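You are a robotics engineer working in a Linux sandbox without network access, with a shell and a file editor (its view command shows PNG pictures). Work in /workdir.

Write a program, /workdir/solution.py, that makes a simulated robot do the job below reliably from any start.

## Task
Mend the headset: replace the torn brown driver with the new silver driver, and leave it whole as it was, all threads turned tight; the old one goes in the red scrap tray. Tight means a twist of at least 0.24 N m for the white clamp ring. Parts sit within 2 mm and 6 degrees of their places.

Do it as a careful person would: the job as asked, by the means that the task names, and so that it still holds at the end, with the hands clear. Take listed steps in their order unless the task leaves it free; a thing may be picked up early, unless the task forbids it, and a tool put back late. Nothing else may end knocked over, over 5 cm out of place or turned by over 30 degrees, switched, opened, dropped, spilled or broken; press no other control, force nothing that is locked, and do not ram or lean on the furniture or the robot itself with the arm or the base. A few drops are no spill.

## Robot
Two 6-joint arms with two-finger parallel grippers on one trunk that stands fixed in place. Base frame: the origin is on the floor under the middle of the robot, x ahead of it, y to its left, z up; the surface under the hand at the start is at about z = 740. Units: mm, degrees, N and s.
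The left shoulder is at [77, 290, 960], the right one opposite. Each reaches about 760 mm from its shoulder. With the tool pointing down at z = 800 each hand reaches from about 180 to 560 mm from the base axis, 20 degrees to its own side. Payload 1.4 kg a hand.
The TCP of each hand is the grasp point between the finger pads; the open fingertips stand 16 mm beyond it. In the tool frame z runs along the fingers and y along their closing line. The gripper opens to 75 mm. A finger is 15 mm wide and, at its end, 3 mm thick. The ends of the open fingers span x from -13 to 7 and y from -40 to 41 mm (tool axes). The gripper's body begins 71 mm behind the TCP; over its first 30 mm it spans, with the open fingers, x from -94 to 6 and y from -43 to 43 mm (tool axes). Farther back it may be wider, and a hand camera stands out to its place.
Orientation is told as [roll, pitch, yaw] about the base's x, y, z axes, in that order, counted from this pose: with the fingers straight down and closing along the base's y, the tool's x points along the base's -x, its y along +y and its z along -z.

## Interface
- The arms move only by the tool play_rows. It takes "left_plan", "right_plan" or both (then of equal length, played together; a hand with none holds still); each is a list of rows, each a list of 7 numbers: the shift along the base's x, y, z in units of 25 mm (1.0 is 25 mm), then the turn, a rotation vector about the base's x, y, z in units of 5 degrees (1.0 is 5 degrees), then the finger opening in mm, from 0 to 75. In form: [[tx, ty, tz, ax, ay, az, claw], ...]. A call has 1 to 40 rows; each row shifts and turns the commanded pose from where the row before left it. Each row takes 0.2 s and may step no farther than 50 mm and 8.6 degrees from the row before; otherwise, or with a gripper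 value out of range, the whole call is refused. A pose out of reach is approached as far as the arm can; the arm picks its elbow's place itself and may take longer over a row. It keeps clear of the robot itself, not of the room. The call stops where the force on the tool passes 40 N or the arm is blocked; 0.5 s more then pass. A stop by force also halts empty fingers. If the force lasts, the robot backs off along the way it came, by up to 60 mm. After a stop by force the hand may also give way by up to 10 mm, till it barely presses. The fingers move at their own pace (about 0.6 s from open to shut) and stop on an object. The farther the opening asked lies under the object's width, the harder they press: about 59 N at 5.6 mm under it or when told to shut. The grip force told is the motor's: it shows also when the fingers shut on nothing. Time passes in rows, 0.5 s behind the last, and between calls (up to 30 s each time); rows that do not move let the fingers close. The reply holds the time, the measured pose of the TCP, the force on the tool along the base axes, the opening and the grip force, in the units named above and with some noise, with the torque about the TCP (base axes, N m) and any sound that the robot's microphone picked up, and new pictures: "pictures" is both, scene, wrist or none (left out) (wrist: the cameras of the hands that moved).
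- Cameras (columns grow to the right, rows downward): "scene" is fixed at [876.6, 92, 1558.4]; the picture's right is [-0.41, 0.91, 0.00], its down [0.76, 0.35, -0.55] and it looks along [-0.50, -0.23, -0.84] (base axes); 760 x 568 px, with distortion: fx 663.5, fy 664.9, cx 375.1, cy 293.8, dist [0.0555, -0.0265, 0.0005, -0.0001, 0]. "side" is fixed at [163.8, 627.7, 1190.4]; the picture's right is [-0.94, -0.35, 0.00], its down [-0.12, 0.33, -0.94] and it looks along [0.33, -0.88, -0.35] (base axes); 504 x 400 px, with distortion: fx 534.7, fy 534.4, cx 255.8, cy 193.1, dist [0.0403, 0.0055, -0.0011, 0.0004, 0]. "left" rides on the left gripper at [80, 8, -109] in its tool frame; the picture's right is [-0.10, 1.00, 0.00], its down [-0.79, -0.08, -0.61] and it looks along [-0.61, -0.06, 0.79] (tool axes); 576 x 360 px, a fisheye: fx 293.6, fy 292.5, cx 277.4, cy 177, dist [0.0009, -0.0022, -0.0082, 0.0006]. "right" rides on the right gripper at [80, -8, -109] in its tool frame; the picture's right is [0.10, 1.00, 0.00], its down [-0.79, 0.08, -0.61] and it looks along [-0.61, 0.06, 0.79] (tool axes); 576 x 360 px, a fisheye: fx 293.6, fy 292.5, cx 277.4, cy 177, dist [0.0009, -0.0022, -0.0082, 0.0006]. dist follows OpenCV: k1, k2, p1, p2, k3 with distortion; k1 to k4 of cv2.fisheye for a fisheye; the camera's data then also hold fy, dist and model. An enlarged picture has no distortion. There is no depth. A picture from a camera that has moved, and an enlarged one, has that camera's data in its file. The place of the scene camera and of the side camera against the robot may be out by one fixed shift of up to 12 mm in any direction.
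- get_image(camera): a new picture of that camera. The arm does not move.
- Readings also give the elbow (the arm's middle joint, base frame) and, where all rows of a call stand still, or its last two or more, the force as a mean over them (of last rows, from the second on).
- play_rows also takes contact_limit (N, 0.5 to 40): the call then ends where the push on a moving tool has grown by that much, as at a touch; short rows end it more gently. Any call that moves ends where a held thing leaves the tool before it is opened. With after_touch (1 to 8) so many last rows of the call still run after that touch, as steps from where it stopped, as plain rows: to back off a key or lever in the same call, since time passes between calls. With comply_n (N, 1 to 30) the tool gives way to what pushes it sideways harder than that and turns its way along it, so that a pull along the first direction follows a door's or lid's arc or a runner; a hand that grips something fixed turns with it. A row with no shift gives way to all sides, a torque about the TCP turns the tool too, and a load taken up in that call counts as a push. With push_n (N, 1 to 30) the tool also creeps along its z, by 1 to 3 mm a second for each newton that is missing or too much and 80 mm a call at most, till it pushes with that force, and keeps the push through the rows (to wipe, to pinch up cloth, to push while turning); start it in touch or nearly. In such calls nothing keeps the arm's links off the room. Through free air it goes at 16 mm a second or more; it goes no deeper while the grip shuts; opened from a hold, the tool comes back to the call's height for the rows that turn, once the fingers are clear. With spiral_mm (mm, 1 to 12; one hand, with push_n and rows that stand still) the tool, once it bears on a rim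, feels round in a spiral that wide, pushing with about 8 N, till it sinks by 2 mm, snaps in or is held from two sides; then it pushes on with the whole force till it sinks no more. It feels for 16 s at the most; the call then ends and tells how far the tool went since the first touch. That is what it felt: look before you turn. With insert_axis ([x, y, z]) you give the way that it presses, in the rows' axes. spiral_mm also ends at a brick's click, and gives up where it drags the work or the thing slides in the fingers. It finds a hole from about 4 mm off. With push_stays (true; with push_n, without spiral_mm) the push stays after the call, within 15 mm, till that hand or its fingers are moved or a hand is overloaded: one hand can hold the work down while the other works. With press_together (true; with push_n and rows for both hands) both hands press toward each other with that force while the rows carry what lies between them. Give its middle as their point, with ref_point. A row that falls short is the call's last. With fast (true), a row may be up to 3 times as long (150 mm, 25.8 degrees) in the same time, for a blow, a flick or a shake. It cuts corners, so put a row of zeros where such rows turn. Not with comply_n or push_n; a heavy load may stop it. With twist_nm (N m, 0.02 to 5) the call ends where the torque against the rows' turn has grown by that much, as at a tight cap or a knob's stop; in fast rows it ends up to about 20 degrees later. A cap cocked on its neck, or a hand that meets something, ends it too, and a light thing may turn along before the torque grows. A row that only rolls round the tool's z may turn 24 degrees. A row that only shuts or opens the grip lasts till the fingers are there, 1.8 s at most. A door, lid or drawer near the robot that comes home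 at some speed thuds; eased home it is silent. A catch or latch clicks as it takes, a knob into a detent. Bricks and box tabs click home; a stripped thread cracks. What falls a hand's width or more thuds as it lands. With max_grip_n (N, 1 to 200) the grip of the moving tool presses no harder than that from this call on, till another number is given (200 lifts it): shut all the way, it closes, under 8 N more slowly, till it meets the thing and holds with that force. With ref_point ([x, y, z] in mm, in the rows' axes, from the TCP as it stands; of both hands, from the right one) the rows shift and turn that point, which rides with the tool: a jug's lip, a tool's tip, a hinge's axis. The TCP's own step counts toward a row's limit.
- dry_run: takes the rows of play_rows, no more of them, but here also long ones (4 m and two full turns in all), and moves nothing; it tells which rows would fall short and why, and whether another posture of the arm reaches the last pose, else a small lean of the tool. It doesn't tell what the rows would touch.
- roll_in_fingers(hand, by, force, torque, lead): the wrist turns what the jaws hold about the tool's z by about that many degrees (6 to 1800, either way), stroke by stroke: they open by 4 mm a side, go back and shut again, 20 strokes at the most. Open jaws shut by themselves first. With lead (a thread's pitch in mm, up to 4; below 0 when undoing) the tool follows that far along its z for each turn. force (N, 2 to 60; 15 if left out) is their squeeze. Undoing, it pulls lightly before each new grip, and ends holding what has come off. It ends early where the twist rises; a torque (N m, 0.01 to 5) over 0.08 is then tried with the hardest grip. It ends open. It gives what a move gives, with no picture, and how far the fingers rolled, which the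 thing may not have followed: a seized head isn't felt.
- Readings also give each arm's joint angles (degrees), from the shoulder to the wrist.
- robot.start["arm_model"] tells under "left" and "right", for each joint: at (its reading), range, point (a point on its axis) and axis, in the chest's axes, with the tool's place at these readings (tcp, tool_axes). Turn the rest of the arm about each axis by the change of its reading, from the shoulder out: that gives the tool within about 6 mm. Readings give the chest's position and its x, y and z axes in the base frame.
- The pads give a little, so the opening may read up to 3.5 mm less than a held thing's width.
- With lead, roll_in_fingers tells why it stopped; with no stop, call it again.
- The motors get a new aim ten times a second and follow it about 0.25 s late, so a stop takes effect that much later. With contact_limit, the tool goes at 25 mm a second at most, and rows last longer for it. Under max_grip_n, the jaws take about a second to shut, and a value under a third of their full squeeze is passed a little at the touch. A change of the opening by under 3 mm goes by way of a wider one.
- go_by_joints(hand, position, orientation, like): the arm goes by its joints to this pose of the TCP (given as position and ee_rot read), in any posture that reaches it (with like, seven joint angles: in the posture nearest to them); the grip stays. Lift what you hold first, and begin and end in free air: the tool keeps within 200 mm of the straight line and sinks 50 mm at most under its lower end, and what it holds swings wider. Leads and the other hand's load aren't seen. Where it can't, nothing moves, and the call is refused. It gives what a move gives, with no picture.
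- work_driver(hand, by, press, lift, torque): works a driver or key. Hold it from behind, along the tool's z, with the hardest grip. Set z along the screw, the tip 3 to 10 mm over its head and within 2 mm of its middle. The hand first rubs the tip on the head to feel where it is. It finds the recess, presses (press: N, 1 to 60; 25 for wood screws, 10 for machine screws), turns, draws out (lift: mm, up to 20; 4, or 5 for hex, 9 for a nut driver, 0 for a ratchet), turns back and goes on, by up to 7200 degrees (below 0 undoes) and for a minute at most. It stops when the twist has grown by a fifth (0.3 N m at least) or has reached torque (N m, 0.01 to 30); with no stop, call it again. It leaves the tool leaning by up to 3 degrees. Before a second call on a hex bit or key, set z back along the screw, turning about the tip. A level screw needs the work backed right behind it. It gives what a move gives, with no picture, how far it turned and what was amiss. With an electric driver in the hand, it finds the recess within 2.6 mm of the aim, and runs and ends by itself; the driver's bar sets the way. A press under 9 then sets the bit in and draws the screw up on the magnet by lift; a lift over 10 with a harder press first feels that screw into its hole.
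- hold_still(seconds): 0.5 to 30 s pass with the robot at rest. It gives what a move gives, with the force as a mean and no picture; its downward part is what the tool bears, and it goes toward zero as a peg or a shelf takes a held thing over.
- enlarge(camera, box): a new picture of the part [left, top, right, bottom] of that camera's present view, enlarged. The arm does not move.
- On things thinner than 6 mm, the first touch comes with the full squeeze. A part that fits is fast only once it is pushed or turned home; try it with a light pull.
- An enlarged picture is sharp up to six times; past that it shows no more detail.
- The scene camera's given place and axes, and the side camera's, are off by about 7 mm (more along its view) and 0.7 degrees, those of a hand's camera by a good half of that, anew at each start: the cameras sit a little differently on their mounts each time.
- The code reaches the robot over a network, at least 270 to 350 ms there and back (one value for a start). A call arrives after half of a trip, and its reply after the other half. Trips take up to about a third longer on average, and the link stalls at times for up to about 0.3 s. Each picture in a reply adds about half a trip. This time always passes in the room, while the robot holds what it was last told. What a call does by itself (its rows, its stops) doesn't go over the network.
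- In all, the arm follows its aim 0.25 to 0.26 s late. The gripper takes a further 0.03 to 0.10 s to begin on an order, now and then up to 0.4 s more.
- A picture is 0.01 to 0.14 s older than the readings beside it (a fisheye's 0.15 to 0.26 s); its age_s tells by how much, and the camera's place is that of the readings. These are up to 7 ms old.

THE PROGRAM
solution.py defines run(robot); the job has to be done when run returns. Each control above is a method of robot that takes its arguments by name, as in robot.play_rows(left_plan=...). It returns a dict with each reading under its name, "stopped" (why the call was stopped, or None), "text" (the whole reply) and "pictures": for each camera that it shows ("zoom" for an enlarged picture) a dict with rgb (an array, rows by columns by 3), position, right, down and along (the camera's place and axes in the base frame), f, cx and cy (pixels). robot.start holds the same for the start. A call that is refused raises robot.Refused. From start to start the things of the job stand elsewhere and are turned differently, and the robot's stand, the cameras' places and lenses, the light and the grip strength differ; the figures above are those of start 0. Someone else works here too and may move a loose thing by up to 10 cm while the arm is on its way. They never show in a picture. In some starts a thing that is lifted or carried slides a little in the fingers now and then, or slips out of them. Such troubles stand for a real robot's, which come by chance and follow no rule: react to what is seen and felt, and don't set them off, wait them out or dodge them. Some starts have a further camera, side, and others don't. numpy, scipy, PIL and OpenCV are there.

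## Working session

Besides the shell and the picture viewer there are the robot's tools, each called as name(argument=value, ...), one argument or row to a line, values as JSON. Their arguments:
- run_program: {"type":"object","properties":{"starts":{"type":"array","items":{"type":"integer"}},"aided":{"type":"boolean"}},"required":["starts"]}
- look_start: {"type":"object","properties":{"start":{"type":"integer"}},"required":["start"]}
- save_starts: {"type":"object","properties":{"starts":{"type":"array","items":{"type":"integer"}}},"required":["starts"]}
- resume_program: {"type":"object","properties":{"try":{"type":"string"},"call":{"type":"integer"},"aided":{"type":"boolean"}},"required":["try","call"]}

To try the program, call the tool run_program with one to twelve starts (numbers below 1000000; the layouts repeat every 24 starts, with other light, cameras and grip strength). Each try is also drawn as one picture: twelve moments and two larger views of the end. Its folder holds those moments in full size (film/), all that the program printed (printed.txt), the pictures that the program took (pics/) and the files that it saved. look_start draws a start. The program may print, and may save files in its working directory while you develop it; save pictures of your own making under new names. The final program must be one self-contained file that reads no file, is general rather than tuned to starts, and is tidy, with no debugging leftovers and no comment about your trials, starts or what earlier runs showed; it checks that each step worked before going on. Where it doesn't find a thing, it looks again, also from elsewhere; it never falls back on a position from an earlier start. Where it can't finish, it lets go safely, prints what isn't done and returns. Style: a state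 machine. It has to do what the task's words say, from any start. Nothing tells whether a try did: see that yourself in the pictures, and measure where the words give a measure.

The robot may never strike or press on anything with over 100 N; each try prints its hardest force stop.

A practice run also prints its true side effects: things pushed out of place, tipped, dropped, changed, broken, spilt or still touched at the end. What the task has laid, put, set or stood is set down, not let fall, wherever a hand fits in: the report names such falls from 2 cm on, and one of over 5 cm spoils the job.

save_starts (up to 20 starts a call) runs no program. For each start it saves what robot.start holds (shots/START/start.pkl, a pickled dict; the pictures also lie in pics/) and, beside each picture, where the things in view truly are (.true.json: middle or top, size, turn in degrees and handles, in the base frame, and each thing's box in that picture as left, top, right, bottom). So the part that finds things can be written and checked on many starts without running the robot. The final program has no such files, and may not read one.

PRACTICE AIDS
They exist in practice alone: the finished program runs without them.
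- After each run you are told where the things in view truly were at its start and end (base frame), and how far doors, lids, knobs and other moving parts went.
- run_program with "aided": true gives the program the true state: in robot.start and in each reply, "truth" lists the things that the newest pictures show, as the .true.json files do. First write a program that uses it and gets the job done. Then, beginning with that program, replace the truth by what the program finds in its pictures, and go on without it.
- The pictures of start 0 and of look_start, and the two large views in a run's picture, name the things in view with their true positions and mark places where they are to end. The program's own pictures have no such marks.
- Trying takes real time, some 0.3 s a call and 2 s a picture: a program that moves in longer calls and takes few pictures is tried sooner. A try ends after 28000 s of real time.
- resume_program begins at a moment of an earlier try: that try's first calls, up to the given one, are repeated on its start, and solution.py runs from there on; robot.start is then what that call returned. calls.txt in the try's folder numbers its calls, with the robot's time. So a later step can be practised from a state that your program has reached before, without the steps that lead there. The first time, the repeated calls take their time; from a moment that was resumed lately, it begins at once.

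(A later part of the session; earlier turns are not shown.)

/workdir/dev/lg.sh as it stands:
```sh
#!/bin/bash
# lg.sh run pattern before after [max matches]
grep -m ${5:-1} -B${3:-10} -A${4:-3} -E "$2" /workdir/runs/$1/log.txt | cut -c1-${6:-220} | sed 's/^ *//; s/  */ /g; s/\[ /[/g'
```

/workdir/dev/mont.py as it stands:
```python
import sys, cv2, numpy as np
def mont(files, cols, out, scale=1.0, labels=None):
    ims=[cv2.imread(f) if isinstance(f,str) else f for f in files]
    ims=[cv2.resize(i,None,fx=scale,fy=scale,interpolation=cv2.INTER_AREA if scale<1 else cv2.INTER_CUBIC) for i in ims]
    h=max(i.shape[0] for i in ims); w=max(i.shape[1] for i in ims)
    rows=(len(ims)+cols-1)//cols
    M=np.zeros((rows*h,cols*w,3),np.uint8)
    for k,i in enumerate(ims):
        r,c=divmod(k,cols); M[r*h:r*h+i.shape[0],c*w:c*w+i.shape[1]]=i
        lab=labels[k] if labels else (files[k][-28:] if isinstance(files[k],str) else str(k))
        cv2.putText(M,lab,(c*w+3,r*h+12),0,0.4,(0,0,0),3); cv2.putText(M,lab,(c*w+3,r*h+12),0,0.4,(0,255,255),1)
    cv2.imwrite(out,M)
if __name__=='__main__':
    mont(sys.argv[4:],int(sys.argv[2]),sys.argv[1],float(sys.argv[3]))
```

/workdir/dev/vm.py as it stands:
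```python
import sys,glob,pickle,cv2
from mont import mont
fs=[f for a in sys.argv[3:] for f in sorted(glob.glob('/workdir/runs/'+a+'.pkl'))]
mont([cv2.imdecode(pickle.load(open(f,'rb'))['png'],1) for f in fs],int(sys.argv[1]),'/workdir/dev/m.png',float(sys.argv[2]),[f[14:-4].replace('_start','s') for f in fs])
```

```bash
cd /workdir/dev; ls ../runs/069_start208 | grep -E '^v06(0|1|2|4|5|7)' | tr '\n' ' '; sed -n 1,420p src/c_parts.py
```

```text
v0606w.pkl v0611w.pkl v0625w.pkl v0626z.pkl v0642w.pkl v0643z.pkl v0649w.pkl v0650z.pkl v0656w.pkl v0657z.pkl v0658z.pkl v0659z.pkl v0675w.pkl v0676z.pkl 
# ---------------------------------------------------------------- the parts

def warm(view):
    return np.minimum(view.warmth, 1.0)


def brown(view):
    return np.clip(view.warmth, 0.55, 1.3) + 0.25 * view.light


def bright(view):
    return view.light


def dark(view):
    return -view.light


def white(view):
    return view.light - 1.5 * np.abs(view.warmth - 0.5)


@dataclass(frozen=True)
class Edge:
    """Where one of some colour measures drops as one leaves a round part.

    The edge is the silhouette of some circles (radius, height under the top), or of the hole they
    enclose, between two angles counted from the side that faces the camera.
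    """
    measures: tuple
    circles: tuple
    arc: tuple = (0, 180)
    hole: bool = False

    def drop(self, view, inside, outside):
        images = [view.measured(measure) for measure in self.measures]
        return np.max([sample(image, inside) - sample(image, outside) for image in images], axis=0)


@dataclass(frozen=True)
class Looks:
    """A part's edges and the colour of a circle on its top; holes or sets of fine edges serve from close by."""
    edges: tuple
    face_radius: float
    face_warmth: tuple
    face_light: tuple
    fine_edges: tuple = ()
    holes_depth: float = None


@dataclass(frozen=True, eq=False)
class Part:
    name: str
    radius: float
    height: float
    seat: float      # height of its top when it sits in the cup
    entry: float     # from this far above its seat on, it may meet the cup
    width: float     # what the fingers read when they hold it
    opening: float   # finger opening to go round it
    depth: float     # how far under its top the tip goes
    force: float
    looks: Looks
    aside: float = 0.0   # the grip's distance from its axis
    upright: "Part" = None   # for a part that lies upside down, the same part the right way up

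    @property
    def kind(self):
        return self.upright or self

    def upturned(self, depth, **changes):
        looks = replace(self.looks, **changes)
        return replace(self, name=f"upturned {self.name}", depth=depth, looks=looks, upright=self)

    def rise(self, top):
        """How far it is above the ground with its top at this place; 0 within what the camera can tell."""
        rise = top[2] - ground(top) - self.height
        return rise if abs(rise) > min(5, 0.4 * self.height) else 0


def rounding(radius, side):
    """Circles that make up the rounded top of the pad."""
    return tuple((radius + side * 9.5 * np.sin(a), 9.5 * (np.cos(a) - 1)) for a in np.radians(range(0, 91, 10)))


PAD = Part("ear pad", radius=47.3, height=31.5, seat=57.7, entry=10, width=18.3, opening=36, depth=11, force=25,
           aside=38,
           looks=Looks((Edge((warm, dark), rounding(37.75, 1), (85, 180)),
                        Edge((bright,), ((46.75, -21.2),), (0, 50)),
                        Edge((warm, dark), rounding(38.3, -1), (0, 60), hole=True)),
                       37.5, (0.15, 0.8), (-1.2, 0.85)))
RING = Part("clamp ring", radius=27, height=15, seat=42.0, entry=11, width=52.6, opening=66, depth=8, force=30,
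            looks=Looks((Edge((white,), ((26.9, -0.4), (27.1, -15.2))),
                         Edge((white,), ((17.5, -0.2), (17.6, -1.8)), hole=True)),
                        22.0, (0.25, 0.75), (-0.7, 1.3)))
GRILLE = Part("grille", radius=22.5, height=5.9, seat=39.9, entry=7.5, width=43.6, opening=58, depth=3.6, force=15,
              looks=Looks((Edge((warm,), ((22.05, 0.2),), (90, 180)), Edge((bright,), ((22.27, -0.75),), (0, 80))),
                          19.0, (0.8, 1.9), (-1.0, 1.3), holes_depth=0))
OLD_DRIVER = Part("torn driver", radius=20, height=16, seat=38.7, entry=6, width=38.8, opening=54, depth=3.6, force=12,
                  looks=Looks((Edge((brown,), ((18.12, 0.3),), (0, 90)), Edge((brown,), ((18.37, -0.35),), (90, 180))),
                              16.0, (0.6, 1.6), (-2.6, 1.0)))
FAR_SILVER_EDGES = (Edge((bright,), ((18.27, -0.35),), (90, 180)), Edge((bright,), ((8.95, -1.3),), (115, 180)))
NEW_DRIVER = Part("new driver", radius=20, height=16, seat=38.7, entry=6, width=38.8, opening=54, depth=3.6, force=12,
                  looks=Looks((Edge((bright,), ((17.95, 0.4),), (0, 90)), Edge((bright,), ((18.15, -0.35),), (90, 180)),
                               Edge((dark,), ((19.5, 0.3), (19.7, -8.1)))),
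                              12.5, (0.15, 0.8), (-0.85, 1.3),
                              (FAR_SILVER_EDGES + (Edge((dark,), ((8.95, -1.3),), (0, 70)),),
                               FAR_SILVER_EDGES + (Edge((dark, bright), ((8.95, -1.3),), (0, 70)),
                                                   Edge((bright,), ((18.2, 0.4),), (0, 60))))))
DRIVERS = (OLD_DRIVER, NEW_DRIVER)

UPTURNED = [RING.upturned(8, face_radius=25.4,
                          edges=(RING.looks.edges[0],
                                 Edge((white,), ((24.0, 0), (17.5, -13.2), (17.6, -15)), hole=True))),
            GRILLE.upturned(3.6, holes_depth=4.6),
            *(driver.upturned(12, face_radius=6.5, face_warmth=(0.15, 0.8), face_light=(-0.7, 1.3), fine_edges=(),
                              edges=(Edge((bright, warm), ((10, -0.3),), (70, 180)),
                                     Edge((warm, dark), ((19.7, -8), (19.7, -16)))))
              for driver in DRIVERS)]

# How a part that has fallen may lie: its axis, how far it is raised by what is under it, and how far off.
STRAY_AXES = [UP] + [rotation(lean * way)[:, 2] for lean, step in ((16, 6), (32, 4)) for way in CIRCLE[::step]]
STRAY_RISES = np.array([2, 18, 34])
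STRAY_RANGE = 130

# From afar the whole headset is told by the copper that shows in the middle of its pad.
HEADSET_LOOKS = replace(PAD.looks, edges=(Edge((warm,), ((16.5, GRILLE.seat - PAD.seat),)),))


@dataclass
class Sighting:
    """A part as seen: the middle of its top, its axis, and the line of sight to it.

    The distance along the line of sight is the least certain, so what is known of the part's place
    is used to fix it.
    """
    part: Part
    top: np.ndarray
    axis: np.ndarray
    ray: np.ndarray
    quality: float

    def __post_init__(self):
        self.ray = self.ray / np.linalg.norm(self.ray)

    def at_height(self, z):
        return self.top + self.ray * (z - self.top[2]) / self.ray[2]

    @property
    def lean(self):
        return float(np.degrees(np.arccos(min(1.0, self.axis[2]))))

    def lies_flat(self, within):
        return self.lean < within and self.part.rise(self.top) == 0


def edge_points(edge, view, top, axes=np.eye(3)):
    """Points on an edge, in the part's axes, and the directions that lead off the part in the view."""
    camera = axes.T @ (view.position - top)
    angles = np.arange(edge.arc[0] + 2.5, edge.arc[1], 5)
    angles = np.radians(heading(camera) + np.r_[angles, -angles])
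    outward = np.c_[np.cos(angles), np.sin(angles), 0 * angles]
    points = np.array([radius * outward + z * UP for radius, z in edge.circles])
    across = np.cross(np.cross(UP, outward), camera - points.mean(0))
    across *= (-1 if edge.hole else 1) / np.linalg.norm(across, axis=1, keepdims=True)
    return points[(points * across).sum(2).argmax(0), np.arange(len(angles))], across


def face_matches(view, looks, top, axes=np.eye(3)):
    pixels = view.project(top + looks.face_radius * CIRCLE @ axes.T)
    pixels = pixels[sample(view.clear, pixels) > 0.9]
    warmth, light = sample(view.warmth, pixels), sample(view.light, pixels)
    fitting = ((looks.face_warmth[0] < warmth) & (warmth < looks.face_warmth[1])
               & (looks.face_light[0] < light) & (light < looks.face_light[1]))
    return len(pixels) >= 12 and fitting.mean() > 0.65


def scan(view, edges, middle, reach, step):
    """The place within reach of middle, at its height, where these edges stand out best."""
    offsets = np.arange(-reach, reach + 0.01, step)
    tops = (middle + plane_points(offsets, offsets, 0)).reshape(-1, 1, 3)
    votes = []
    for edge in edges:
        points, across = (rows[::2] for rows in edge_points(edge, view, middle))
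        inside, outside = [view.project(tops + points + side * 0.7 * step * across) for side in (-1, 1)]
        shown = sample(view.clear, inside) * sample(view.clear, outside)
        votes.append(np.clip(edge.drop(view, inside, outside) / 0.35, -0.5, 1) * shown)
    score = np.hstack(votes).mean(1)
    return score.max(), tops[score.argmax(), 0]


def likenesses(view, looks, middle, reach, step, axes):
    """For each of these axes, the best place near middle that has the right colour: (score, top, axis)."""
    for axis in axes:
        level = view.levelled(axis, middle)
        score, top = scan(level, looks.edges, middle, reach, step)
        if score > 0.25 and face_matches(level, looks, top):
            yield score, middle + leaning(axis) @ (top - middle), axis


def fit_part(view, part, guess, reach=9.0, axis=UP):
    """The part, with its top within reach of the guess and its axis near this one; or None."""
    level, turn = view.levelled(axis, guess), leaning(axis)
    seen = (fit_edges if part.looks.holes_depth is None else fit_holes)(level, part, guess, reach)
    return seen and replace(seen, top=guess + turn @ (seen.top - guess), axis=turn @ seen.axis, ray=turn @ seen.ray)


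def fit_stray(view, part, guess, reach=18.0):
    """The part near the line of sight to the guess, at any lean and on whatever it lies; or None."""
    middles = [view.on_plane(view.project(guess), z) for z in guess[2] + np.array([-16, 0, 16])]
    trials = [trial for middle in middles for trial in likenesses(view, part.looks, middle, reach, 2, STRAY_AXES)]
    trials.sort(key=lambda trial: -trial[0])
    sightings = [fit_part(view, part, top, 3, axis) for _, top, axis in trials[:10]]
    return likeliest(seen for seen in sightings if seen and 0 <= part.rise(seen.top) < 55)


def likeliest(sightings):
    """The best of these sightings, if any; of equal ones, the more level and the lower."""
    return max(filter(None, sightings), default=None,
               key=lambda seen: seen.quality - (seen.lean + 5 * seen.top[2]) / 1000)


def sides(part):
    return [part, *(upturned for upturned in UPTURNED if upturned.upright is part)]


def fit_edges(view, part, guess, reach):
    """A nearly level part, or None; close by from the first set of fine edges that fits well, else from plain ones."""
    seen = None
    for fine_edges in part.looks.fine_edges if np.linalg.norm(guess - view.position) < 200 else ():
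        if seen is None or seen.quality < 0.8:
            seen = match_edges(view, part, guess, reach, fine_edges) or seen
    return seen or match_edges(view, part, guess, reach)


def match_edges(view, part, guess, reach, fine_edges=()):
    top = scan(view, part.looks.edges + fine_edges, guess, reach, 1.5)[1]
    doubt = np.array([20, 20, 4, 8, 8])
    blur = max(0.3, 1.2 / view.pixels_per_mm(top))

    def pose(change):
        return top + change[:3], rotation([change[3], change[4], 0])

    change, quality = np.zeros(5), 0.0
    for window in (3.0, 2.0, 1.0, 1.0):
        place, axes = pose(change)
        window += blur
        offsets = np.linspace(-window, window, 41)
        rows, shown = [], 0
        for edge in fine_edges or part.looks.edges:
            points, across = edge_points(edge, view, place, axes)
            pixels, steps, _ = line_normals(view, place + points @ axes.T, across @ axes.T)
            line = pixels[:, None] + offsets[:, None] * steps[:, None]
            drop = edge.drop(view, line - blur * steps[:, None], line + blur * steps[:, None])
            weights = np.maximum(drop - 0.8 * drop.max(1, keepdims=True), 0) + 1e-9
            weights *= np.abs(offsets - offsets[drop.argmax(1), None]) < 1.5 * blur
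            seen = pixels + (weights @ offsets / weights.sum(1))[:, None] * steps
            clear = sample(view.clear, line).min(1) > 0.9
            shown += clear.sum()
            rows.append(np.c_[points, seen, steps / (steps ** 2).sum(1, keepdims=True)][clear & (drop.max(1) > 0.1)])
        rows = np.vstack(rows)
        if len(rows) < 20:
            return None

        def residuals(change):
            place, axes = pose(change)
            misses = ((view.project(place + rows[:, :3] @ axes.T) - rows[:, 3:5]) * rows[:, 5:]).sum(1)
            return np.r_[robust(misses / (0.25 * window)), change / doubt]

        fit = least_squares(residuals, change, max_nfev=25)
        change, quality = fit.x, (np.abs(fit.fun[:-5]) < 1).sum() / shown
    place, axes = pose(change)
    if quality < 0.55 or not face_matches(view, part.looks, place, axes):
        return None
    return Sighting(part, place, axes[:, 2], place - view.position, quality)


def round_marks(view, mask, z, radii, roundness):
    """Middles of the mask's round patches, taken to lie at height z, with a radius in this range."""
    marks = []
    for outline in cv2.findContours(mask.astype(np.uint8), cv2.RETR_LIST, cv2.CHAIN_APPROX_NONE)[0]:
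        rim = view.on_plane(outline[:, 0], z)
        middle = (rim.max(0) + rim.min(0)) / 2
        spokes = np.linalg.norm(rim - middle, axis=1)
        outer = len(rim) >= 12 and cv2.contourArea(outline, oriented=True) < 0
        if outer and radii[0] < spokes.mean() < radii[1] and spokes.std() < roundness * spokes.mean():
            marks.append(middle)
    return np.reshape(marks, (-1, 3))


GRILLE_HOLES = np.vstack([np.zeros(3), 6.43 * CIRCLE[::6], 12.66 * CIRCLE[::3]])


def fit_holes(view, part, guess, reach):
    """The nearly level grille from the pattern of its holes, or None."""
    guess = guess - part.looks.holes_depth * UP
    face = cv2.medianBlur(view.rgb, int(10 * view.pixels_per_mm(guess)) | 1)
    contrast = np.abs(np.log((cv2.GaussianBlur(view.rgb, (0, 0), 1) + 8.0) / (face + 8.0))).max(2)
    holes = []
    for least in (0.2, 0.4, 0.7):
        marks = round_marks(view, contrast > least, guess[2], (1.1, 3.0), 0.3)
        holes += [mark for mark in marks if all(apart(mark, hole) > 2.5 for hole in holes)]
    holes = np.array(holes)
    middles = [hole for hole in holes if apart(hole, guess) < reach + 5]
    if len(holes) < 10 or not middles:
        return None

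    def misses(pose):
        points = pose[:3] + GRILLE_HOLES @ (rotation([*pose[3:5], 0]) @ rotation(pose[5] * UP)).T
        gaps = view.on_plane(view.project(points), guess[2])[:, None, :2] - holes[:, :2]
        return gaps[np.arange(len(points)), np.linalg.norm(gaps, axis=2).argmin(1)].ravel()

    poses = sorted(([*middle, 0, 0, turn] for middle in middles for turn in range(0, 60, 6)),
                   key=lambda pose: np.abs(misses(np.array(pose))).sum())
    fit = min((least_squares(misses, pose, loss="cauchy", f_scale=0.3) for pose in poses[:4]), key=lambda fit: fit.cost)
    quality = np.mean(np.hypot(fit.fun[::2], fit.fun[1::2]) < 0.4)
    if quality < 0.5:
        return None
    axis = rotation([*fit.x[3:5], 0])[:, 2]
    return Sighting(part, fit.x[:3] + part.looks.holes_depth * axis, axis, fit.x[:3] - view.position, quality)


def search(view, looks, heights, fallen=None):
    """Places on the mat, then round it, where a part's top may be at about these heights; best first.

    Near the place where it has fallen, if it has, it may lean.
    """
    found = []
    tiles = [plane_points(np.arange(-175, 176, 50), np.arange(-425, 426, 50), z).reshape(-1, 3) for z in heights]
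    for middle in np.vstack(tiles):
        pixels = view.project(middle + plane_points(*[np.arange(-30, 31, 6)] * 2, 0))
        if sample((view.clear > 0) & ~view.mat, pixels).mean() > 0.04:
            axes = STRAY_AXES if fallen is not None and apart(middle, fallen) < STRAY_RANGE else [UP]
            found += likenesses(view, looks, middle, 25, 2.5, axes)
    places = []
    for _, top, _ in sorted(found, key=lambda entry: (-ground(entry[1]), -entry[0])):
        if not any(in_line(view, top, other) for other in places):
            places.append(top)
    return places


def in_line(view, a, b):
    """Whether two points show at nearly the same place in a view."""
    return np.linalg.norm(view.project(a) - view.project(b)) < 15 * view.pixels_per_mm(a)


DOT_CIRCLE, DOT_HEIGHT, DOT_COUNT = 32.0, 25.6, 12


def fit_cup(view, guess):
    """The cup's axis from the white dots on its baffle, with z = how far it is lifted; or None."""
    grey = cv2.GaussianBlur(view.rgb.astype(np.float32).mean(2), (0, 0), 1)
    size = int(7 * view.pixels_per_mm(at(guess, DOT_HEIGHT))) | 1
    around = cv2.morphologyEx(grey, cv2.MORPH_OPEN, cv2.getStructuringElement(cv2.MORPH_ELLIPSE, (size, size)))
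    peak = cv2.dilate(grey, np.ones((size // 2, size // 2)))
    marks = round_marks(view, (grey > 1.5 * around + 8) & (grey > (peak + around) / 2), DOT_HEIGHT, (1.6, 2.9), 0.12)
    middles = (guess + plane_points(*[np.arange(-15, 15.1, 0.5)] * 2, 0)).reshape(-1, 3)[:, :2]
    misses = np.abs(np.linalg.norm(marks[:, :2] - middles[:, None], axis=2) - DOT_CIRCLE)
    best = np.minimum(misses, 1.5).sum(1).argmin()
    middle, dots = middles[best], marks[misses[best] < 1.5]
    if len(dots) < 4:
        return None
    angles = np.arctan2(dots[:, 1] - middle[1], dots[:, 0] - middle[0])
    pitch = 2 * np.pi / DOT_COUNT
    phase = np.angle(np.exp(1j * DOT_COUNT * angles).sum()) / DOT_COUNT
    angles = np.round((angles - phase) / pitch) * pitch

    def residuals(x):
        ring = DOT_CIRCLE * np.c_[np.cos(angles + x[3]), np.sin(angles + x[3]), 0 * angles]
        return (view.on_plane(view.project(x[:3] + DOT_HEIGHT * UP + ring), DOT_HEIGHT) - dots)[:, :2].ravel()

    fit = least_squares(residuals, [*middle, 0, phase], loss="soft_l1", f_scale=0.2, x_scale=[1, 1, 1, 0.03])
    return fit.x[:3] if np.median(np.abs(fit.fun)) < 0.4 else None


TRAY_HALF, TRAY_HEIGHT, TRAY_FLOOR = np.array([55.0, 42.5]), 22.0, 4.0


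def red(view):
    logs = np.log(cv2.GaussianBlur(view.rgb.astype(np.float32), (0, 0), 1) + 4)
    return (view.warmth > 0.75) & (logs[..., 0] - 2 * logs[..., 1] + logs[..., 2] > 0.25)


@dataclass
class Tray:
    middle: np.ndarray
    axes: np.ndarray

    def is_filled(self, view):
        """Whether as much as a driver's top, which is not red, shows between the tray's walls."""
        inside = plane_points(*[np.arange(-half, half + 1) for half in TRAY_HALF - 5], TRAY_HEIGHT - 2)
        pixels = view.project(self.middle + inside @ self.axes.T)
        return sample(~red(view) & (view.clear > 0), pixels).sum() > 0.65 * np.pi * OLD_DRIVER.radius ** 2


def find_tray(view):
    """The red tray, or None.  Its footprint is red both at its foot and at its rim."""
    votes = np.where(red(view), 1.0, -1.0) * view.clear

    def evidence(points):
        return np.min([sample(votes, view.project(points + z * UP)) for z in (1, TRAY_HEIGHT - 1)], axis=0)

    middle = np.zeros(3)
    for reach, cell in ((520, 8), (110, 2.5)):
        score, axes, middle = best_rectangle(evidence, TRAY_HALF - 2, middle, reach, cell)
    return Tray(at(middle, ground(middle)), axes) if score > 0.3 else None
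```

```bash
cd /workdir/dev; ./lg.sh 069_start208 'no longer lies' 14 1 1 170; grep -n 'fit new driver: guess' ../runs/069_start208/log.txt | tail -20 | cut -c1-170
```

```text
fit new driver: guess=[150.5 -255. 16. ] top=[150.7 -254.9 15.8] at_h=[150.4 -254.9 16. ] lean=0.1 q=1.00
[567] descend () {'above': 9.9} ok=True steps=0 tip-goal=[-1.7 0.2 10.2]
[573] descend () {'stall': 3} ok=True steps=6 tip-goal=[-1.8 -0.3 -5.4]
[586] descend () {'above': 9.9} ok=True steps=6 tip-goal=[0.6 0.4 9.2]
[589] descend () {'stall': 3} ok=True steps=3 tip-goal=[-1.2 -0.1 -0.1]
[591] shut 12 w=39.2 moved=[-0.7 -0.6 0.1] lag=[0.1 -0.1 3. ]
[592] look r tip=[149.8 -254.8 11.6] rpy=[-0.3 -27.6 0.8] jump=[-0.3 0.9 0.1] n=[114] w=39.2
fit new driver: guess=[150.4 -254.9 16. ] top=[151.8 -254.7 15.5] at_h=[150.9 -254.7 16. ] lean=0.1 q=1.00
[606] look r tip=[-114.4 -112.2 35.3] rpy=[-0.4 -28.1 38.9] jump=[0.5 -3.2 0.2] n=[144] w=39.2
[610] descend () {'above': 9} ok=True steps=3 tip-goal=[-0.9 -0.5 9.1]
[611] look r tip=[-117.5 -109.4 20.6] rpy=[-0.3 -27.7 39.4] jump=[0.3 -0.1 -0.1] n=[129] w=39.2
[616] descend () {'stall': 4} ok=True steps=5 tip-goal=[1.2 1.1 0.5]
[625] look l tip=[-121.4 -105.5 47.1] rpy=[1.5 -22.2 -48.8] jump=[-8.9 2.8 0.7] n=[100] w=54.0
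fit new driver: guess=[-114.8 -106.9 16. ] None
setback: the new driver no longer lies where it did
recover
203:      fit new driver: guess=[ 147.5 -252.5   16. ] top=[ 157.5 -260.9   12.3] at_h=[ 151.9 -253.7   16. ] lean=2.2 q=0.73
207:      fit new driver: guess=[ 151.9 -253.7   16. ] top=[ 150.9 -254.9   15.9] at_h=[ 150.7 -254.9   16. ] lean=0.2 q=0.99
209:      fit new driver: guess=[ 150.7 -254.9   16. ] top=[ 150.9 -255.    15.7] at_h=[ 150.5 -255.    16. ] lean=0.1 q=1.00
212:      fit new driver: guess=[ 150.5 -255.    16. ] top=[ 150.7 -254.9   15.8] at_h=[ 150.4 -254.9   16. ] lean=0.1 q=1.00
219:      fit new driver: guess=[ 150.4 -254.9   16. ] top=[ 151.8 -254.7   15.5] at_h=[ 150.9 -254.7   16. ] lean=0.1 q=1.00
225:      fit new driver: guess=[-114.8 -106.9   16. ] None
243:      fit new driver: guess=[-114.3 -106.2   16. ] None
262:      fit new driver: guess=[-114.4 -106.2   16. ] None
281:      fit new driver: guess=[-114.3 -106.1   16. ] None
300:      fit new driver: guess=[-114.3 -106.2   16. ] None
319:      fit new driver: guess=[-114.4 -106.2   16. ] None
338:      fit new driver: guess=[-114.3 -106.2   16. ] None
356:      fit new driver: guess=[-114.4 -106.2   16. ] None
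375:      fit new driver: guess=[-114.3 -106.1   16. ] None
394:      fit new driver: guess=[-114.3 -106.2   16. ] None
```

```bash
cd /workdir/dev; python3 vm.py 3 0.8 069_start208/v0626z 069_start208/v0650z 069_start208/v0676z 069_start208/v0643z 069_start208/v0625w 069_start208/v0675w
```

```text
(no output)
```

View /workdir/dev/m.png

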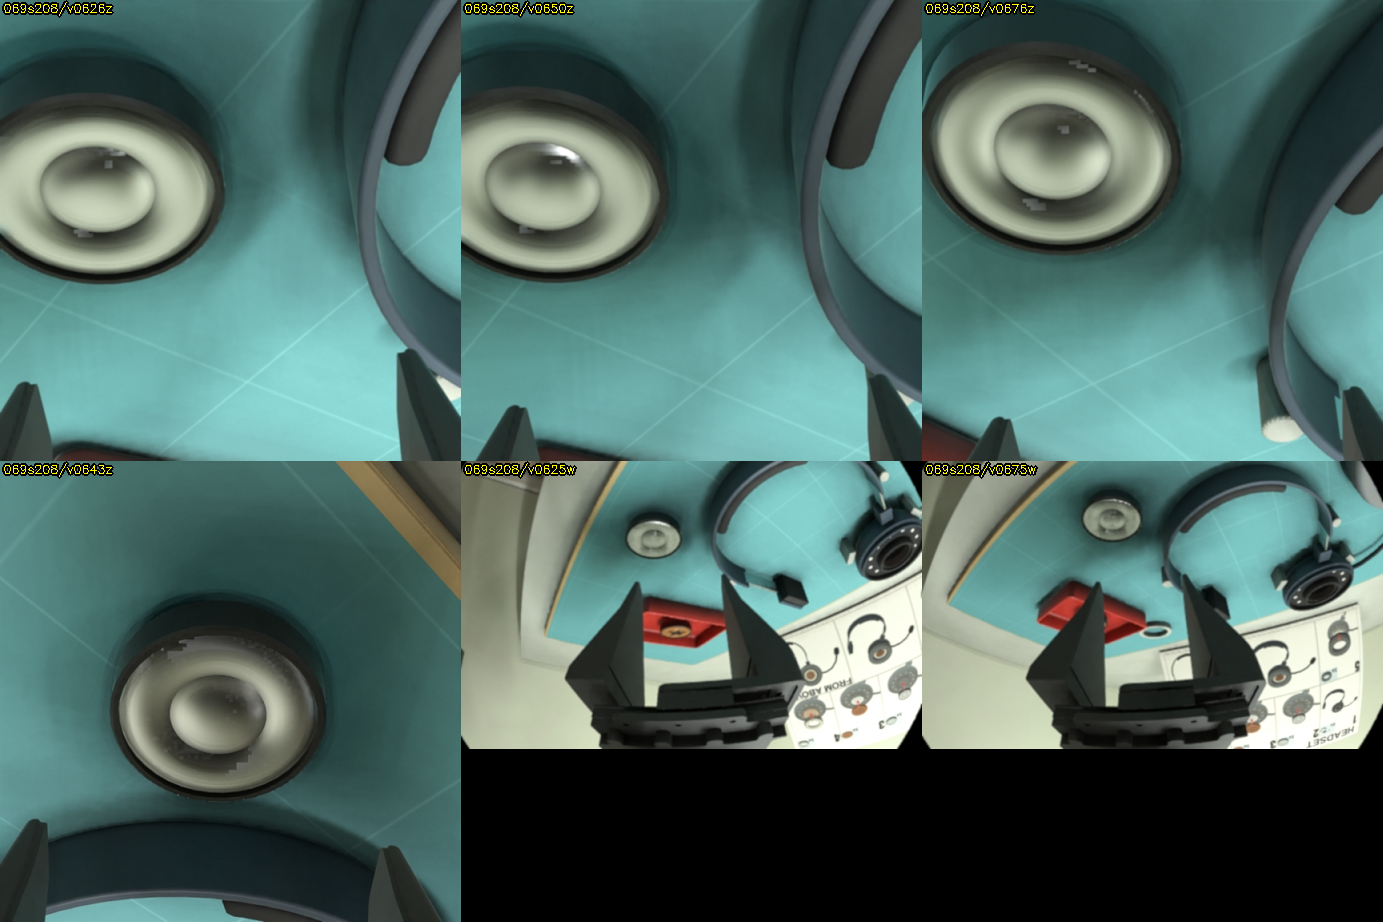

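```bash
cd /workdir/dev; cat src/a_base.py
```

```text
"""Replace the torn driver of a one-ear headset.

All places are given in the mat's frame: origin in the middle of the teal mat, x away from the
robot, y along the mat to the left, z up, in mm.  The arms' own readings are several millimetres
and degrees off, so each hand finds its true pose from the mat's grid and finds the parts in the
same picture.  The job itself is the state machine in class Job.
"""
import copy
import re
from collections import Counter
from contextlib import ExitStack, contextmanager, suppress
from dataclasses import dataclass, replace

import cv2
import numpy as np
from scipy.ndimage import map_coordinates
from scipy.optimize import least_squares
from scipy.spatial.transform import Rotation

UP = np.array([0.0, 0.0, 1.0])
FINGERS_DOWN = np.diag([-1.0, 1.0, -1.0])
CIRCLE = np.array([[np.cos(angle), np.sin(angle), 0] for angle in np.radians(range(0, 360, 10))])

MAT_HALF = np.array([156.0, 396.0])
MAT_THICKNESS = 12.0
TABLE_HEIGHT = 740.0
GRID_PITCH = 50


class Setback(Exception):
    """A step did not work out; the state machine looks again and retries."""


class GripLost(Setback):
    """A move ended because the held thing left the fingers."""


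# ---------------------------------------------------------------- geometry

def rotation(vector):
    """Rotation matrix of a rotation vector in degrees."""
    return Rotation.from_rotvec(vector, degrees=True).as_matrix()


def rotation_vector(matrix):
    return Rotation.from_matrix(matrix).as_rotvec(degrees=True)


def attitude(yaw, tilt):
    """Tool axes with the fingers leaning by tilt towards the heading yaw and closing level."""
    return rotation([0, 0, yaw]) @ rotation([0, -tilt, 0]) @ FINGERS_DOWN


def leaning(axis):
    """The least rotation that takes the vertical to this axis."""
    return rotation(np.degrees(np.cross(UP, axis)) / np.sinc(np.arccos(min(1.0, axis[2])) / np.pi))


def heading(vector):
    return float(np.degrees(np.arctan2(vector[1], vector[0])))


def wrap(angle):
    return (angle + 180) % 360 - 180


def at(place, z):
    return np.array([place[0], place[1], z], float)


def apart(a, b=(0.0, 0.0)):
    """Level distance between two places."""
    return float(np.hypot(a[0] - b[0], a[1] - b[1]))


def ground(place):
    """Height of the surface at a place: the mat, or the table beside it."""
    return 0.0 if np.all(np.abs(place[:2]) < MAT_HALF + 4) else -MAT_THICKNESS


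def robust(residuals):
    """Residuals for least_squares that give outliers little weight."""
    return np.sign(residuals) * np.sqrt(np.log1p(residuals ** 2))


class Kinematics:
    """The arm's model, to tell which poses it reaches with room to spare."""

    JOINTS = [0, 1, 3, 4, 5, 6]
    WEIGHTS = np.array([1, 1, 1, 3, 3, 3])   # of a pose's millimetres and degrees
    LIMIT_MARGIN = 5
    MOST_ELBOW_BEND = 146

    def __init__(self, start, name):
        model = start["arm_model"][name]
        chest = np.array(start["chest position"])
        self.rest = np.array(model["at"])[self.JOINTS]
        self.points = np.array(model["point"])[self.JOINTS] + chest
        self.axes = np.array(model["axis"])[self.JOINTS]
        self.axes /= np.linalg.norm(self.axes, axis=1, keepdims=True)
        self.tcp = np.array(model["tcp"]) + chest
        self.tool = Rotation.from_matrix(np.array(model["tool_axes"]).T).as_matrix()
        limits = np.array(model["range"], float)[self.JOINTS]
        self.low, self.high = limits[:, 0] + self.LIMIT_MARGIN, limits[:, 1] - self.LIMIT_MARGIN

    def forward(self, angles):
        turn, shift, axes, points = np.eye(3), np.zeros(3), [], []
        steps = rotation(self.axes * (angles - self.rest)[:, None])
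        for axis, point, step in zip(self.axes, self.points, steps):
            axes.append(turn @ axis)
            points.append(turn @ point + shift)
            shift = turn @ (point - step @ point) + shift
            turn = turn @ step
        tcp = turn @ self.tcp + shift
        jacobian = (self.WEIGHTS * np.c_[np.radians(np.cross(axes, tcp - points)), axes]).T
        return tcp, turn @ self.tool, jacobian

    def solve(self, tcp, tool):
        """The joint angles for a pose, or None if there are none well within the limits."""
        angles = self.rest.copy()
        for _ in range(30):
            now, now_tool, jacobian = self.forward(angles)
            error = self.WEIGHTS * np.r_[tcp - now, rotation_vector(tool @ now_tool.T)]
            if np.linalg.norm(error) < 0.5:
                return angles if np.all((angles > self.low) & (angles < self.high)) else None
            step = jacobian.T @ np.linalg.solve(jacobian @ jacobian.T + 0.03 * np.eye(6), error)
            angles += step * min(1, 20 / np.abs(step).max())
            angles[2], angles[4] = max(angles[2], 15), max(angles[4], 8)
        return None

    def reaches(self, tcp, tool, elbow_bend):
        angles = self.solve(tcp, tool)
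        return angles is not None and elbow_bend < angles[2] < self.MOST_ELBOW_BEND


# ---------------------------------------------------------------- pictures

class View:
    """A picture with its lens, the camera's pose and two colour measures.

    warmth is log(red / the mean of green and blue) and light is log(red), both counted from the
    mat's colour.  Warmth hardly changes in shadow: 0 on the mat, about 0.4 on anything grey.
    """

    def __init__(self, picture, mat_colour=None):
        self.rgb = picture["rgb"]
        self.focal = np.array([picture["f"], picture.get("fy", picture["f"])])
        self.centre = np.array([picture["cx"], picture["cy"]])
        self.fisheye = picture.get("model") == "fisheye"
        self.dist = picture.get("dist")
        axes = np.c_[picture["right"], picture["down"], picture["along"]]
        self.axes = Rotation.from_matrix(axes).as_matrix()
        self.position = np.array(picture["position"], float)
        logs = np.log(cv2.GaussianBlur(self.rgb.astype(np.float32), (0, 0), 0.8) + 4)
        self.warmth = logs[..., 0] - (logs[..., 1] + logs[..., 2]) / 2
        if mat_colour is None:
            teal = (self.warmth < min(-0.2, np.percentile(self.warmth, 8) + 0.15)) & (self.rgb[..., 1] > 60)
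            mat_colour = np.median(logs[teal], axis=0) if teal.any() else np.log([115, 180, 178])
        self.mat_colour = mat_colour
        self.warmth -= mat_colour[0] - (mat_colour[1] + mat_colour[2]) / 2
        self.light = logs[..., 0] - mat_colour[0]
        self.clear = np.ones_like(self.light)
        self.images = {}

    def measured(self, measure):
        if measure not in self.images:
            self.images[measure] = measure(self)
        return self.images[measure]

    @property
    def mat(self):
        return (self.warmth < 0.16) & (self.light > -1.0) & (self.clear > 0)

    @property
    def bare(self):
        """The mat less its rims and less thin dark things, which take on its colour."""
        thin = cv2.morphologyEx(self.light, cv2.MORPH_BLACKHAT, np.ones((15, 15))) > 0.3
        return cv2.erode((self.mat & ~thin).astype(np.uint8), np.ones((3, 3)))

    def posed(self, axes, position):
        view = copy.copy(self)
        view.axes, view.position = axes, position
        return view

    def nudged(self, change):
        """The view with the camera turned by change[:3] and shifted by change[3:]."""
        return self.posed(rotation(change[:3]) @ self.axes, self.position + change[3:])

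    def levelled(self, axis, point):
        """The view turned about a point, so that a thing with this axis seems to lie level."""
        back = leaning(axis).T
        return self.posed(back @ self.axes, point + back @ (self.position - point))

    def project(self, points):
        local = (np.asarray(points, float) - self.position) @ self.axes
        across, depth = local[..., :2], local[..., 2]
        if self.fisheye:
            radius = np.linalg.norm(across, axis=-1)
            angle = np.minimum(np.arctan2(radius, depth), 1.5)
            scale = angle * np.polyval([*self.dist[::-1], 1], angle ** 2) / np.maximum(radius, 1e-9)
        else:
            scale = 1 / np.maximum(depth, 1e-3)
            if self.dist is not None:
                square = np.minimum((across ** 2).sum(-1) * scale ** 2, 1)
                scale = scale * np.polyval([self.dist[4], self.dist[1], self.dist[0], 1], square)
        return self.centre + self.focal * across * scale[..., None]

    def rays(self, pixels):
        flat = (np.asarray(pixels, float) - self.centre) / self.focal
        if self.fisheye:
            angle = radius = np.linalg.norm(flat, axis=-1)
            for _ in range(6):
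                angle = radius / np.polyval([*self.dist[::-1], 1], angle ** 2)
            flat = flat * (np.tan(angle) / np.maximum(radius, 1e-9))[..., None]
        rays = np.concatenate([flat, np.ones_like(flat[..., :1])], axis=-1) @ self.axes.T
        return rays / np.linalg.norm(rays, axis=-1, keepdims=True)

    def on_plane(self, pixels, z):
        rays = self.rays(pixels)
        return self.position + rays * ((z - self.position[2]) / np.minimum(rays[..., 2:], -0.05))

    def pixels_per_mm(self, point):
        return self.focal[0] / np.linalg.norm(point - self.position)

    def hide(self, points):
        """Mark the outline of these points as hidden."""
        hull = cv2.convexHull(np.clip(self.project(points), -5000, 5000).astype(np.int32))
        cv2.fillConvexPoly(self.clear, hull, 0)


def sample(image, pixels):
    """Values of an image at fractional pixels; 0 outside it."""
    return map_coordinates(np.asarray(image, np.float32), [pixels[..., 1], pixels[..., 0]], order=1)


def line_normals(view, points, directions):
    """Pixels of these points, the picture's step for 1 mm along each line, and the lines' normals."""
    pixels = view.project(points)
    steps = view.project(points + directions) - pixels
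    normals = np.c_[-steps[:, 1], steps[:, 0]] / (np.linalg.norm(steps, axis=1, keepdims=True) + 1e-9)
    return pixels, steps, normals


def plane_points(xs, ys, z):
    x, y = np.meshgrid(xs, ys, indexing="ij")
    return np.dstack([x, y, np.full(x.shape, float(z))])


# ---------------------------------------------------------------- the mat

POSE_DOUBT = np.array([3.0, 3.0, 3.0, 12.0, 12.0, 12.0])


def best_rectangle(evidence, half, middle, reach, cell):
    """Mean evidence, axes and middle of the level rectangle that covers the most evidence."""
    square = plane_points(*[np.arange(-reach, reach, cell)] * 2, 0)
    window = tuple(int(side / cell) * 2 + 1 for side in half[::-1])
    best = (-np.inf, None, None)
    for yaw in range(-90, 90, 3):
        axes = rotation([0, 0, yaw])
        points = middle + square @ axes.T
        cover = cv2.blur(evidence(points), window, borderType=cv2.BORDER_CONSTANT)
        if cover.max() > best[0]:
            best = (cover.max(), axes, points[np.unravel_index(cover.argmax(), cover.shape)])
    return best


def find_mat(views):
    """Rough axes and origin of the mat in the base frame, from views posed in the base frame."""
    votes = [np.where(view.mat, 1.0, np.where(view.light > 0, -0.4, 0.0)) for view in views]

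    def evidence(points):
        return np.clip(sum(sample(vote, view.project(points)) for vote, view in zip(votes, views)), -0.4, 1)

    score, axes, origin = best_rectangle(evidence, MAT_HALF, np.array([400, 0, TABLE_HEIGHT + MAT_THICKNESS]), 750, 8)
    if score < 0.25:
        raise Setback("the mat is not in view")
    return axes, origin


def fit_mat_outline(view):
    """The view, posed so that the mat's border lies where the picture shows it."""
    mat = cv2.morphologyEx(view.mat.astype(np.uint8), cv2.MORPH_OPEN, np.ones((3, 3)))
    outlines = [c[::2, 0] for c in cv2.findContours(mat, cv2.RETR_EXTERNAL, cv2.CHAIN_APPROX_NONE)[0] if len(c) > 60]
    if not outlines:
        return view
    pixels = np.vstack(outlines).astype(float)
    soft = cv2.GaussianBlur(mat.astype(np.float32), (0, 0), 2)
    outward = -np.c_[sample(cv2.Sobel(soft, -1, 1, 0), pixels), sample(cv2.Sobel(soft, -1, 0, 1), pixels)]
    outward /= np.linalg.norm(outward, axis=1, keepdims=True) + 1e-9
    table = (view.warmth > 0.2) & (view.light > -0.1)
    border = np.all([sample(table, pixels + step * outward) > 0.5 for step in (3, 9)], axis=0)
    border &= sample(view.mat, pixels + 16 * outward) < 0.5
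    pixels = (pixels + 0.5 * outward)[border]

    def residuals(change, scale):
        moved = view.nudged(change)
        points = moved.on_plane(pixels, 0)
        slant = view.focal[0] * moved.position[2] / ((points - moved.position) ** 2).sum(1)
        return np.r_[robust(np.max(np.abs(points[:, :2]) - MAT_HALF, axis=1) * slant / scale), change / POSE_DOUBT]

    change = np.zeros(6)
    for scale in (20, 8, 3, 1.5):
        change = least_squares(residuals, change, args=(scale,), x_scale=POSE_DOUBT, max_nfev=20).x
    return view.nudged(change)


def grid_samples():
    lines_x, lines_y = [np.arange(-(half - 10) // GRID_PITCH + 1, (half - 10) // GRID_PITCH + 1) * GRID_PITCH
                        for half in MAT_HALF]
    along_y = plane_points(lines_x, np.arange(-385, 386, 6), 0).reshape(-1, 3)
    along_x = plane_points(np.arange(-147, 148, 6), lines_y, 0).reshape(-1, 3)
    return np.vstack([along_y, along_x]), np.repeat([[0, 1.0, 0], [1.0, 0, 0]], [len(along_y), len(along_x)], axis=0)


GRID_POINTS, GRID_DIRECTIONS = grid_samples()


def fit_mat_grid(view, windows):
    """The view posed by the mat's grid lines, and the number of line pieces that agree with it.

    In each pass the lines are sought within so many pixels of where the pose so far puts them.
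    """
    mat = cv2.erode(view.mat.astype(np.uint8), np.ones((5, 5)), borderValue=0).astype(np.float32)
    grey = np.log(cv2.GaussianBlur(view.rgb.astype(np.float32) @ np.float32([0.55, 0.3, 0.15]), (0, 0), 0.7) + 4)
    change, agreeing = np.zeros(6), 0
    for window in windows:
        moved = view.nudged(change)
        pixels, steps, normals = line_normals(moved, GRID_POINTS, GRID_DIRECTIONS)
        to_next_line = moved.project(GRID_POINTS + GRID_PITCH * GRID_DIRECTIONS[:, [1, 0, 2]]) - pixels
        free = np.abs((to_next_line * normals).sum(1)) > 2.5 * window
        for side in (-1, 0, 1):
            free &= sample(mat, pixels + side * min(window, 6) * normals) > 0.9
        if free.sum() < 30:
            continue
        points, pixels, steps, normals = GRID_POINTS[free], pixels[free], steps[free], normals[free]
        offsets = np.linspace(-window, window, 2 * max(12, int(window)) + 1)
        across = pixels[:, None] + offsets[:, None] * normals[:, None]
        flank = (np.maximum(2.5, 0.9 * np.linalg.norm(steps, axis=1))[:, None] * normals)[:, None]
        along = np.linspace(-6, 6, 11)[:, None, None, None] * steps[:, None]
        left, middle, right = [sample(grey, across + side * flank + along).mean(0) for side in (-1, 0, 1)]
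        ridge = (middle - (left + right) / 2) * (middle > np.maximum(left, right) + 0.005) * (sample(mat, across) > 0.9)
        peak = ridge.argmax(1)
        found = (peak > 0) & (peak < len(offsets) - 1)
        points, normals = points[found], normals[found]
        seen = pixels[found] + offsets[peak[found], None] * normals

        def residuals(change, scale):
            misses = ((view.nudged(change).project(points) - seen) * normals).sum(1)
            return np.r_[robust(misses / scale), change / POSE_DOUBT]

        for scale in (window / 4, max(0.35, window / 14)):
            fit = least_squares(residuals, change, args=(scale,), x_scale=POSE_DOUBT, max_nfev=25)
            change = fit.x
        agreeing = int((np.abs(fit.fun[:-6]) < 1).sum())
    return view.nudged(change), agreeing
```

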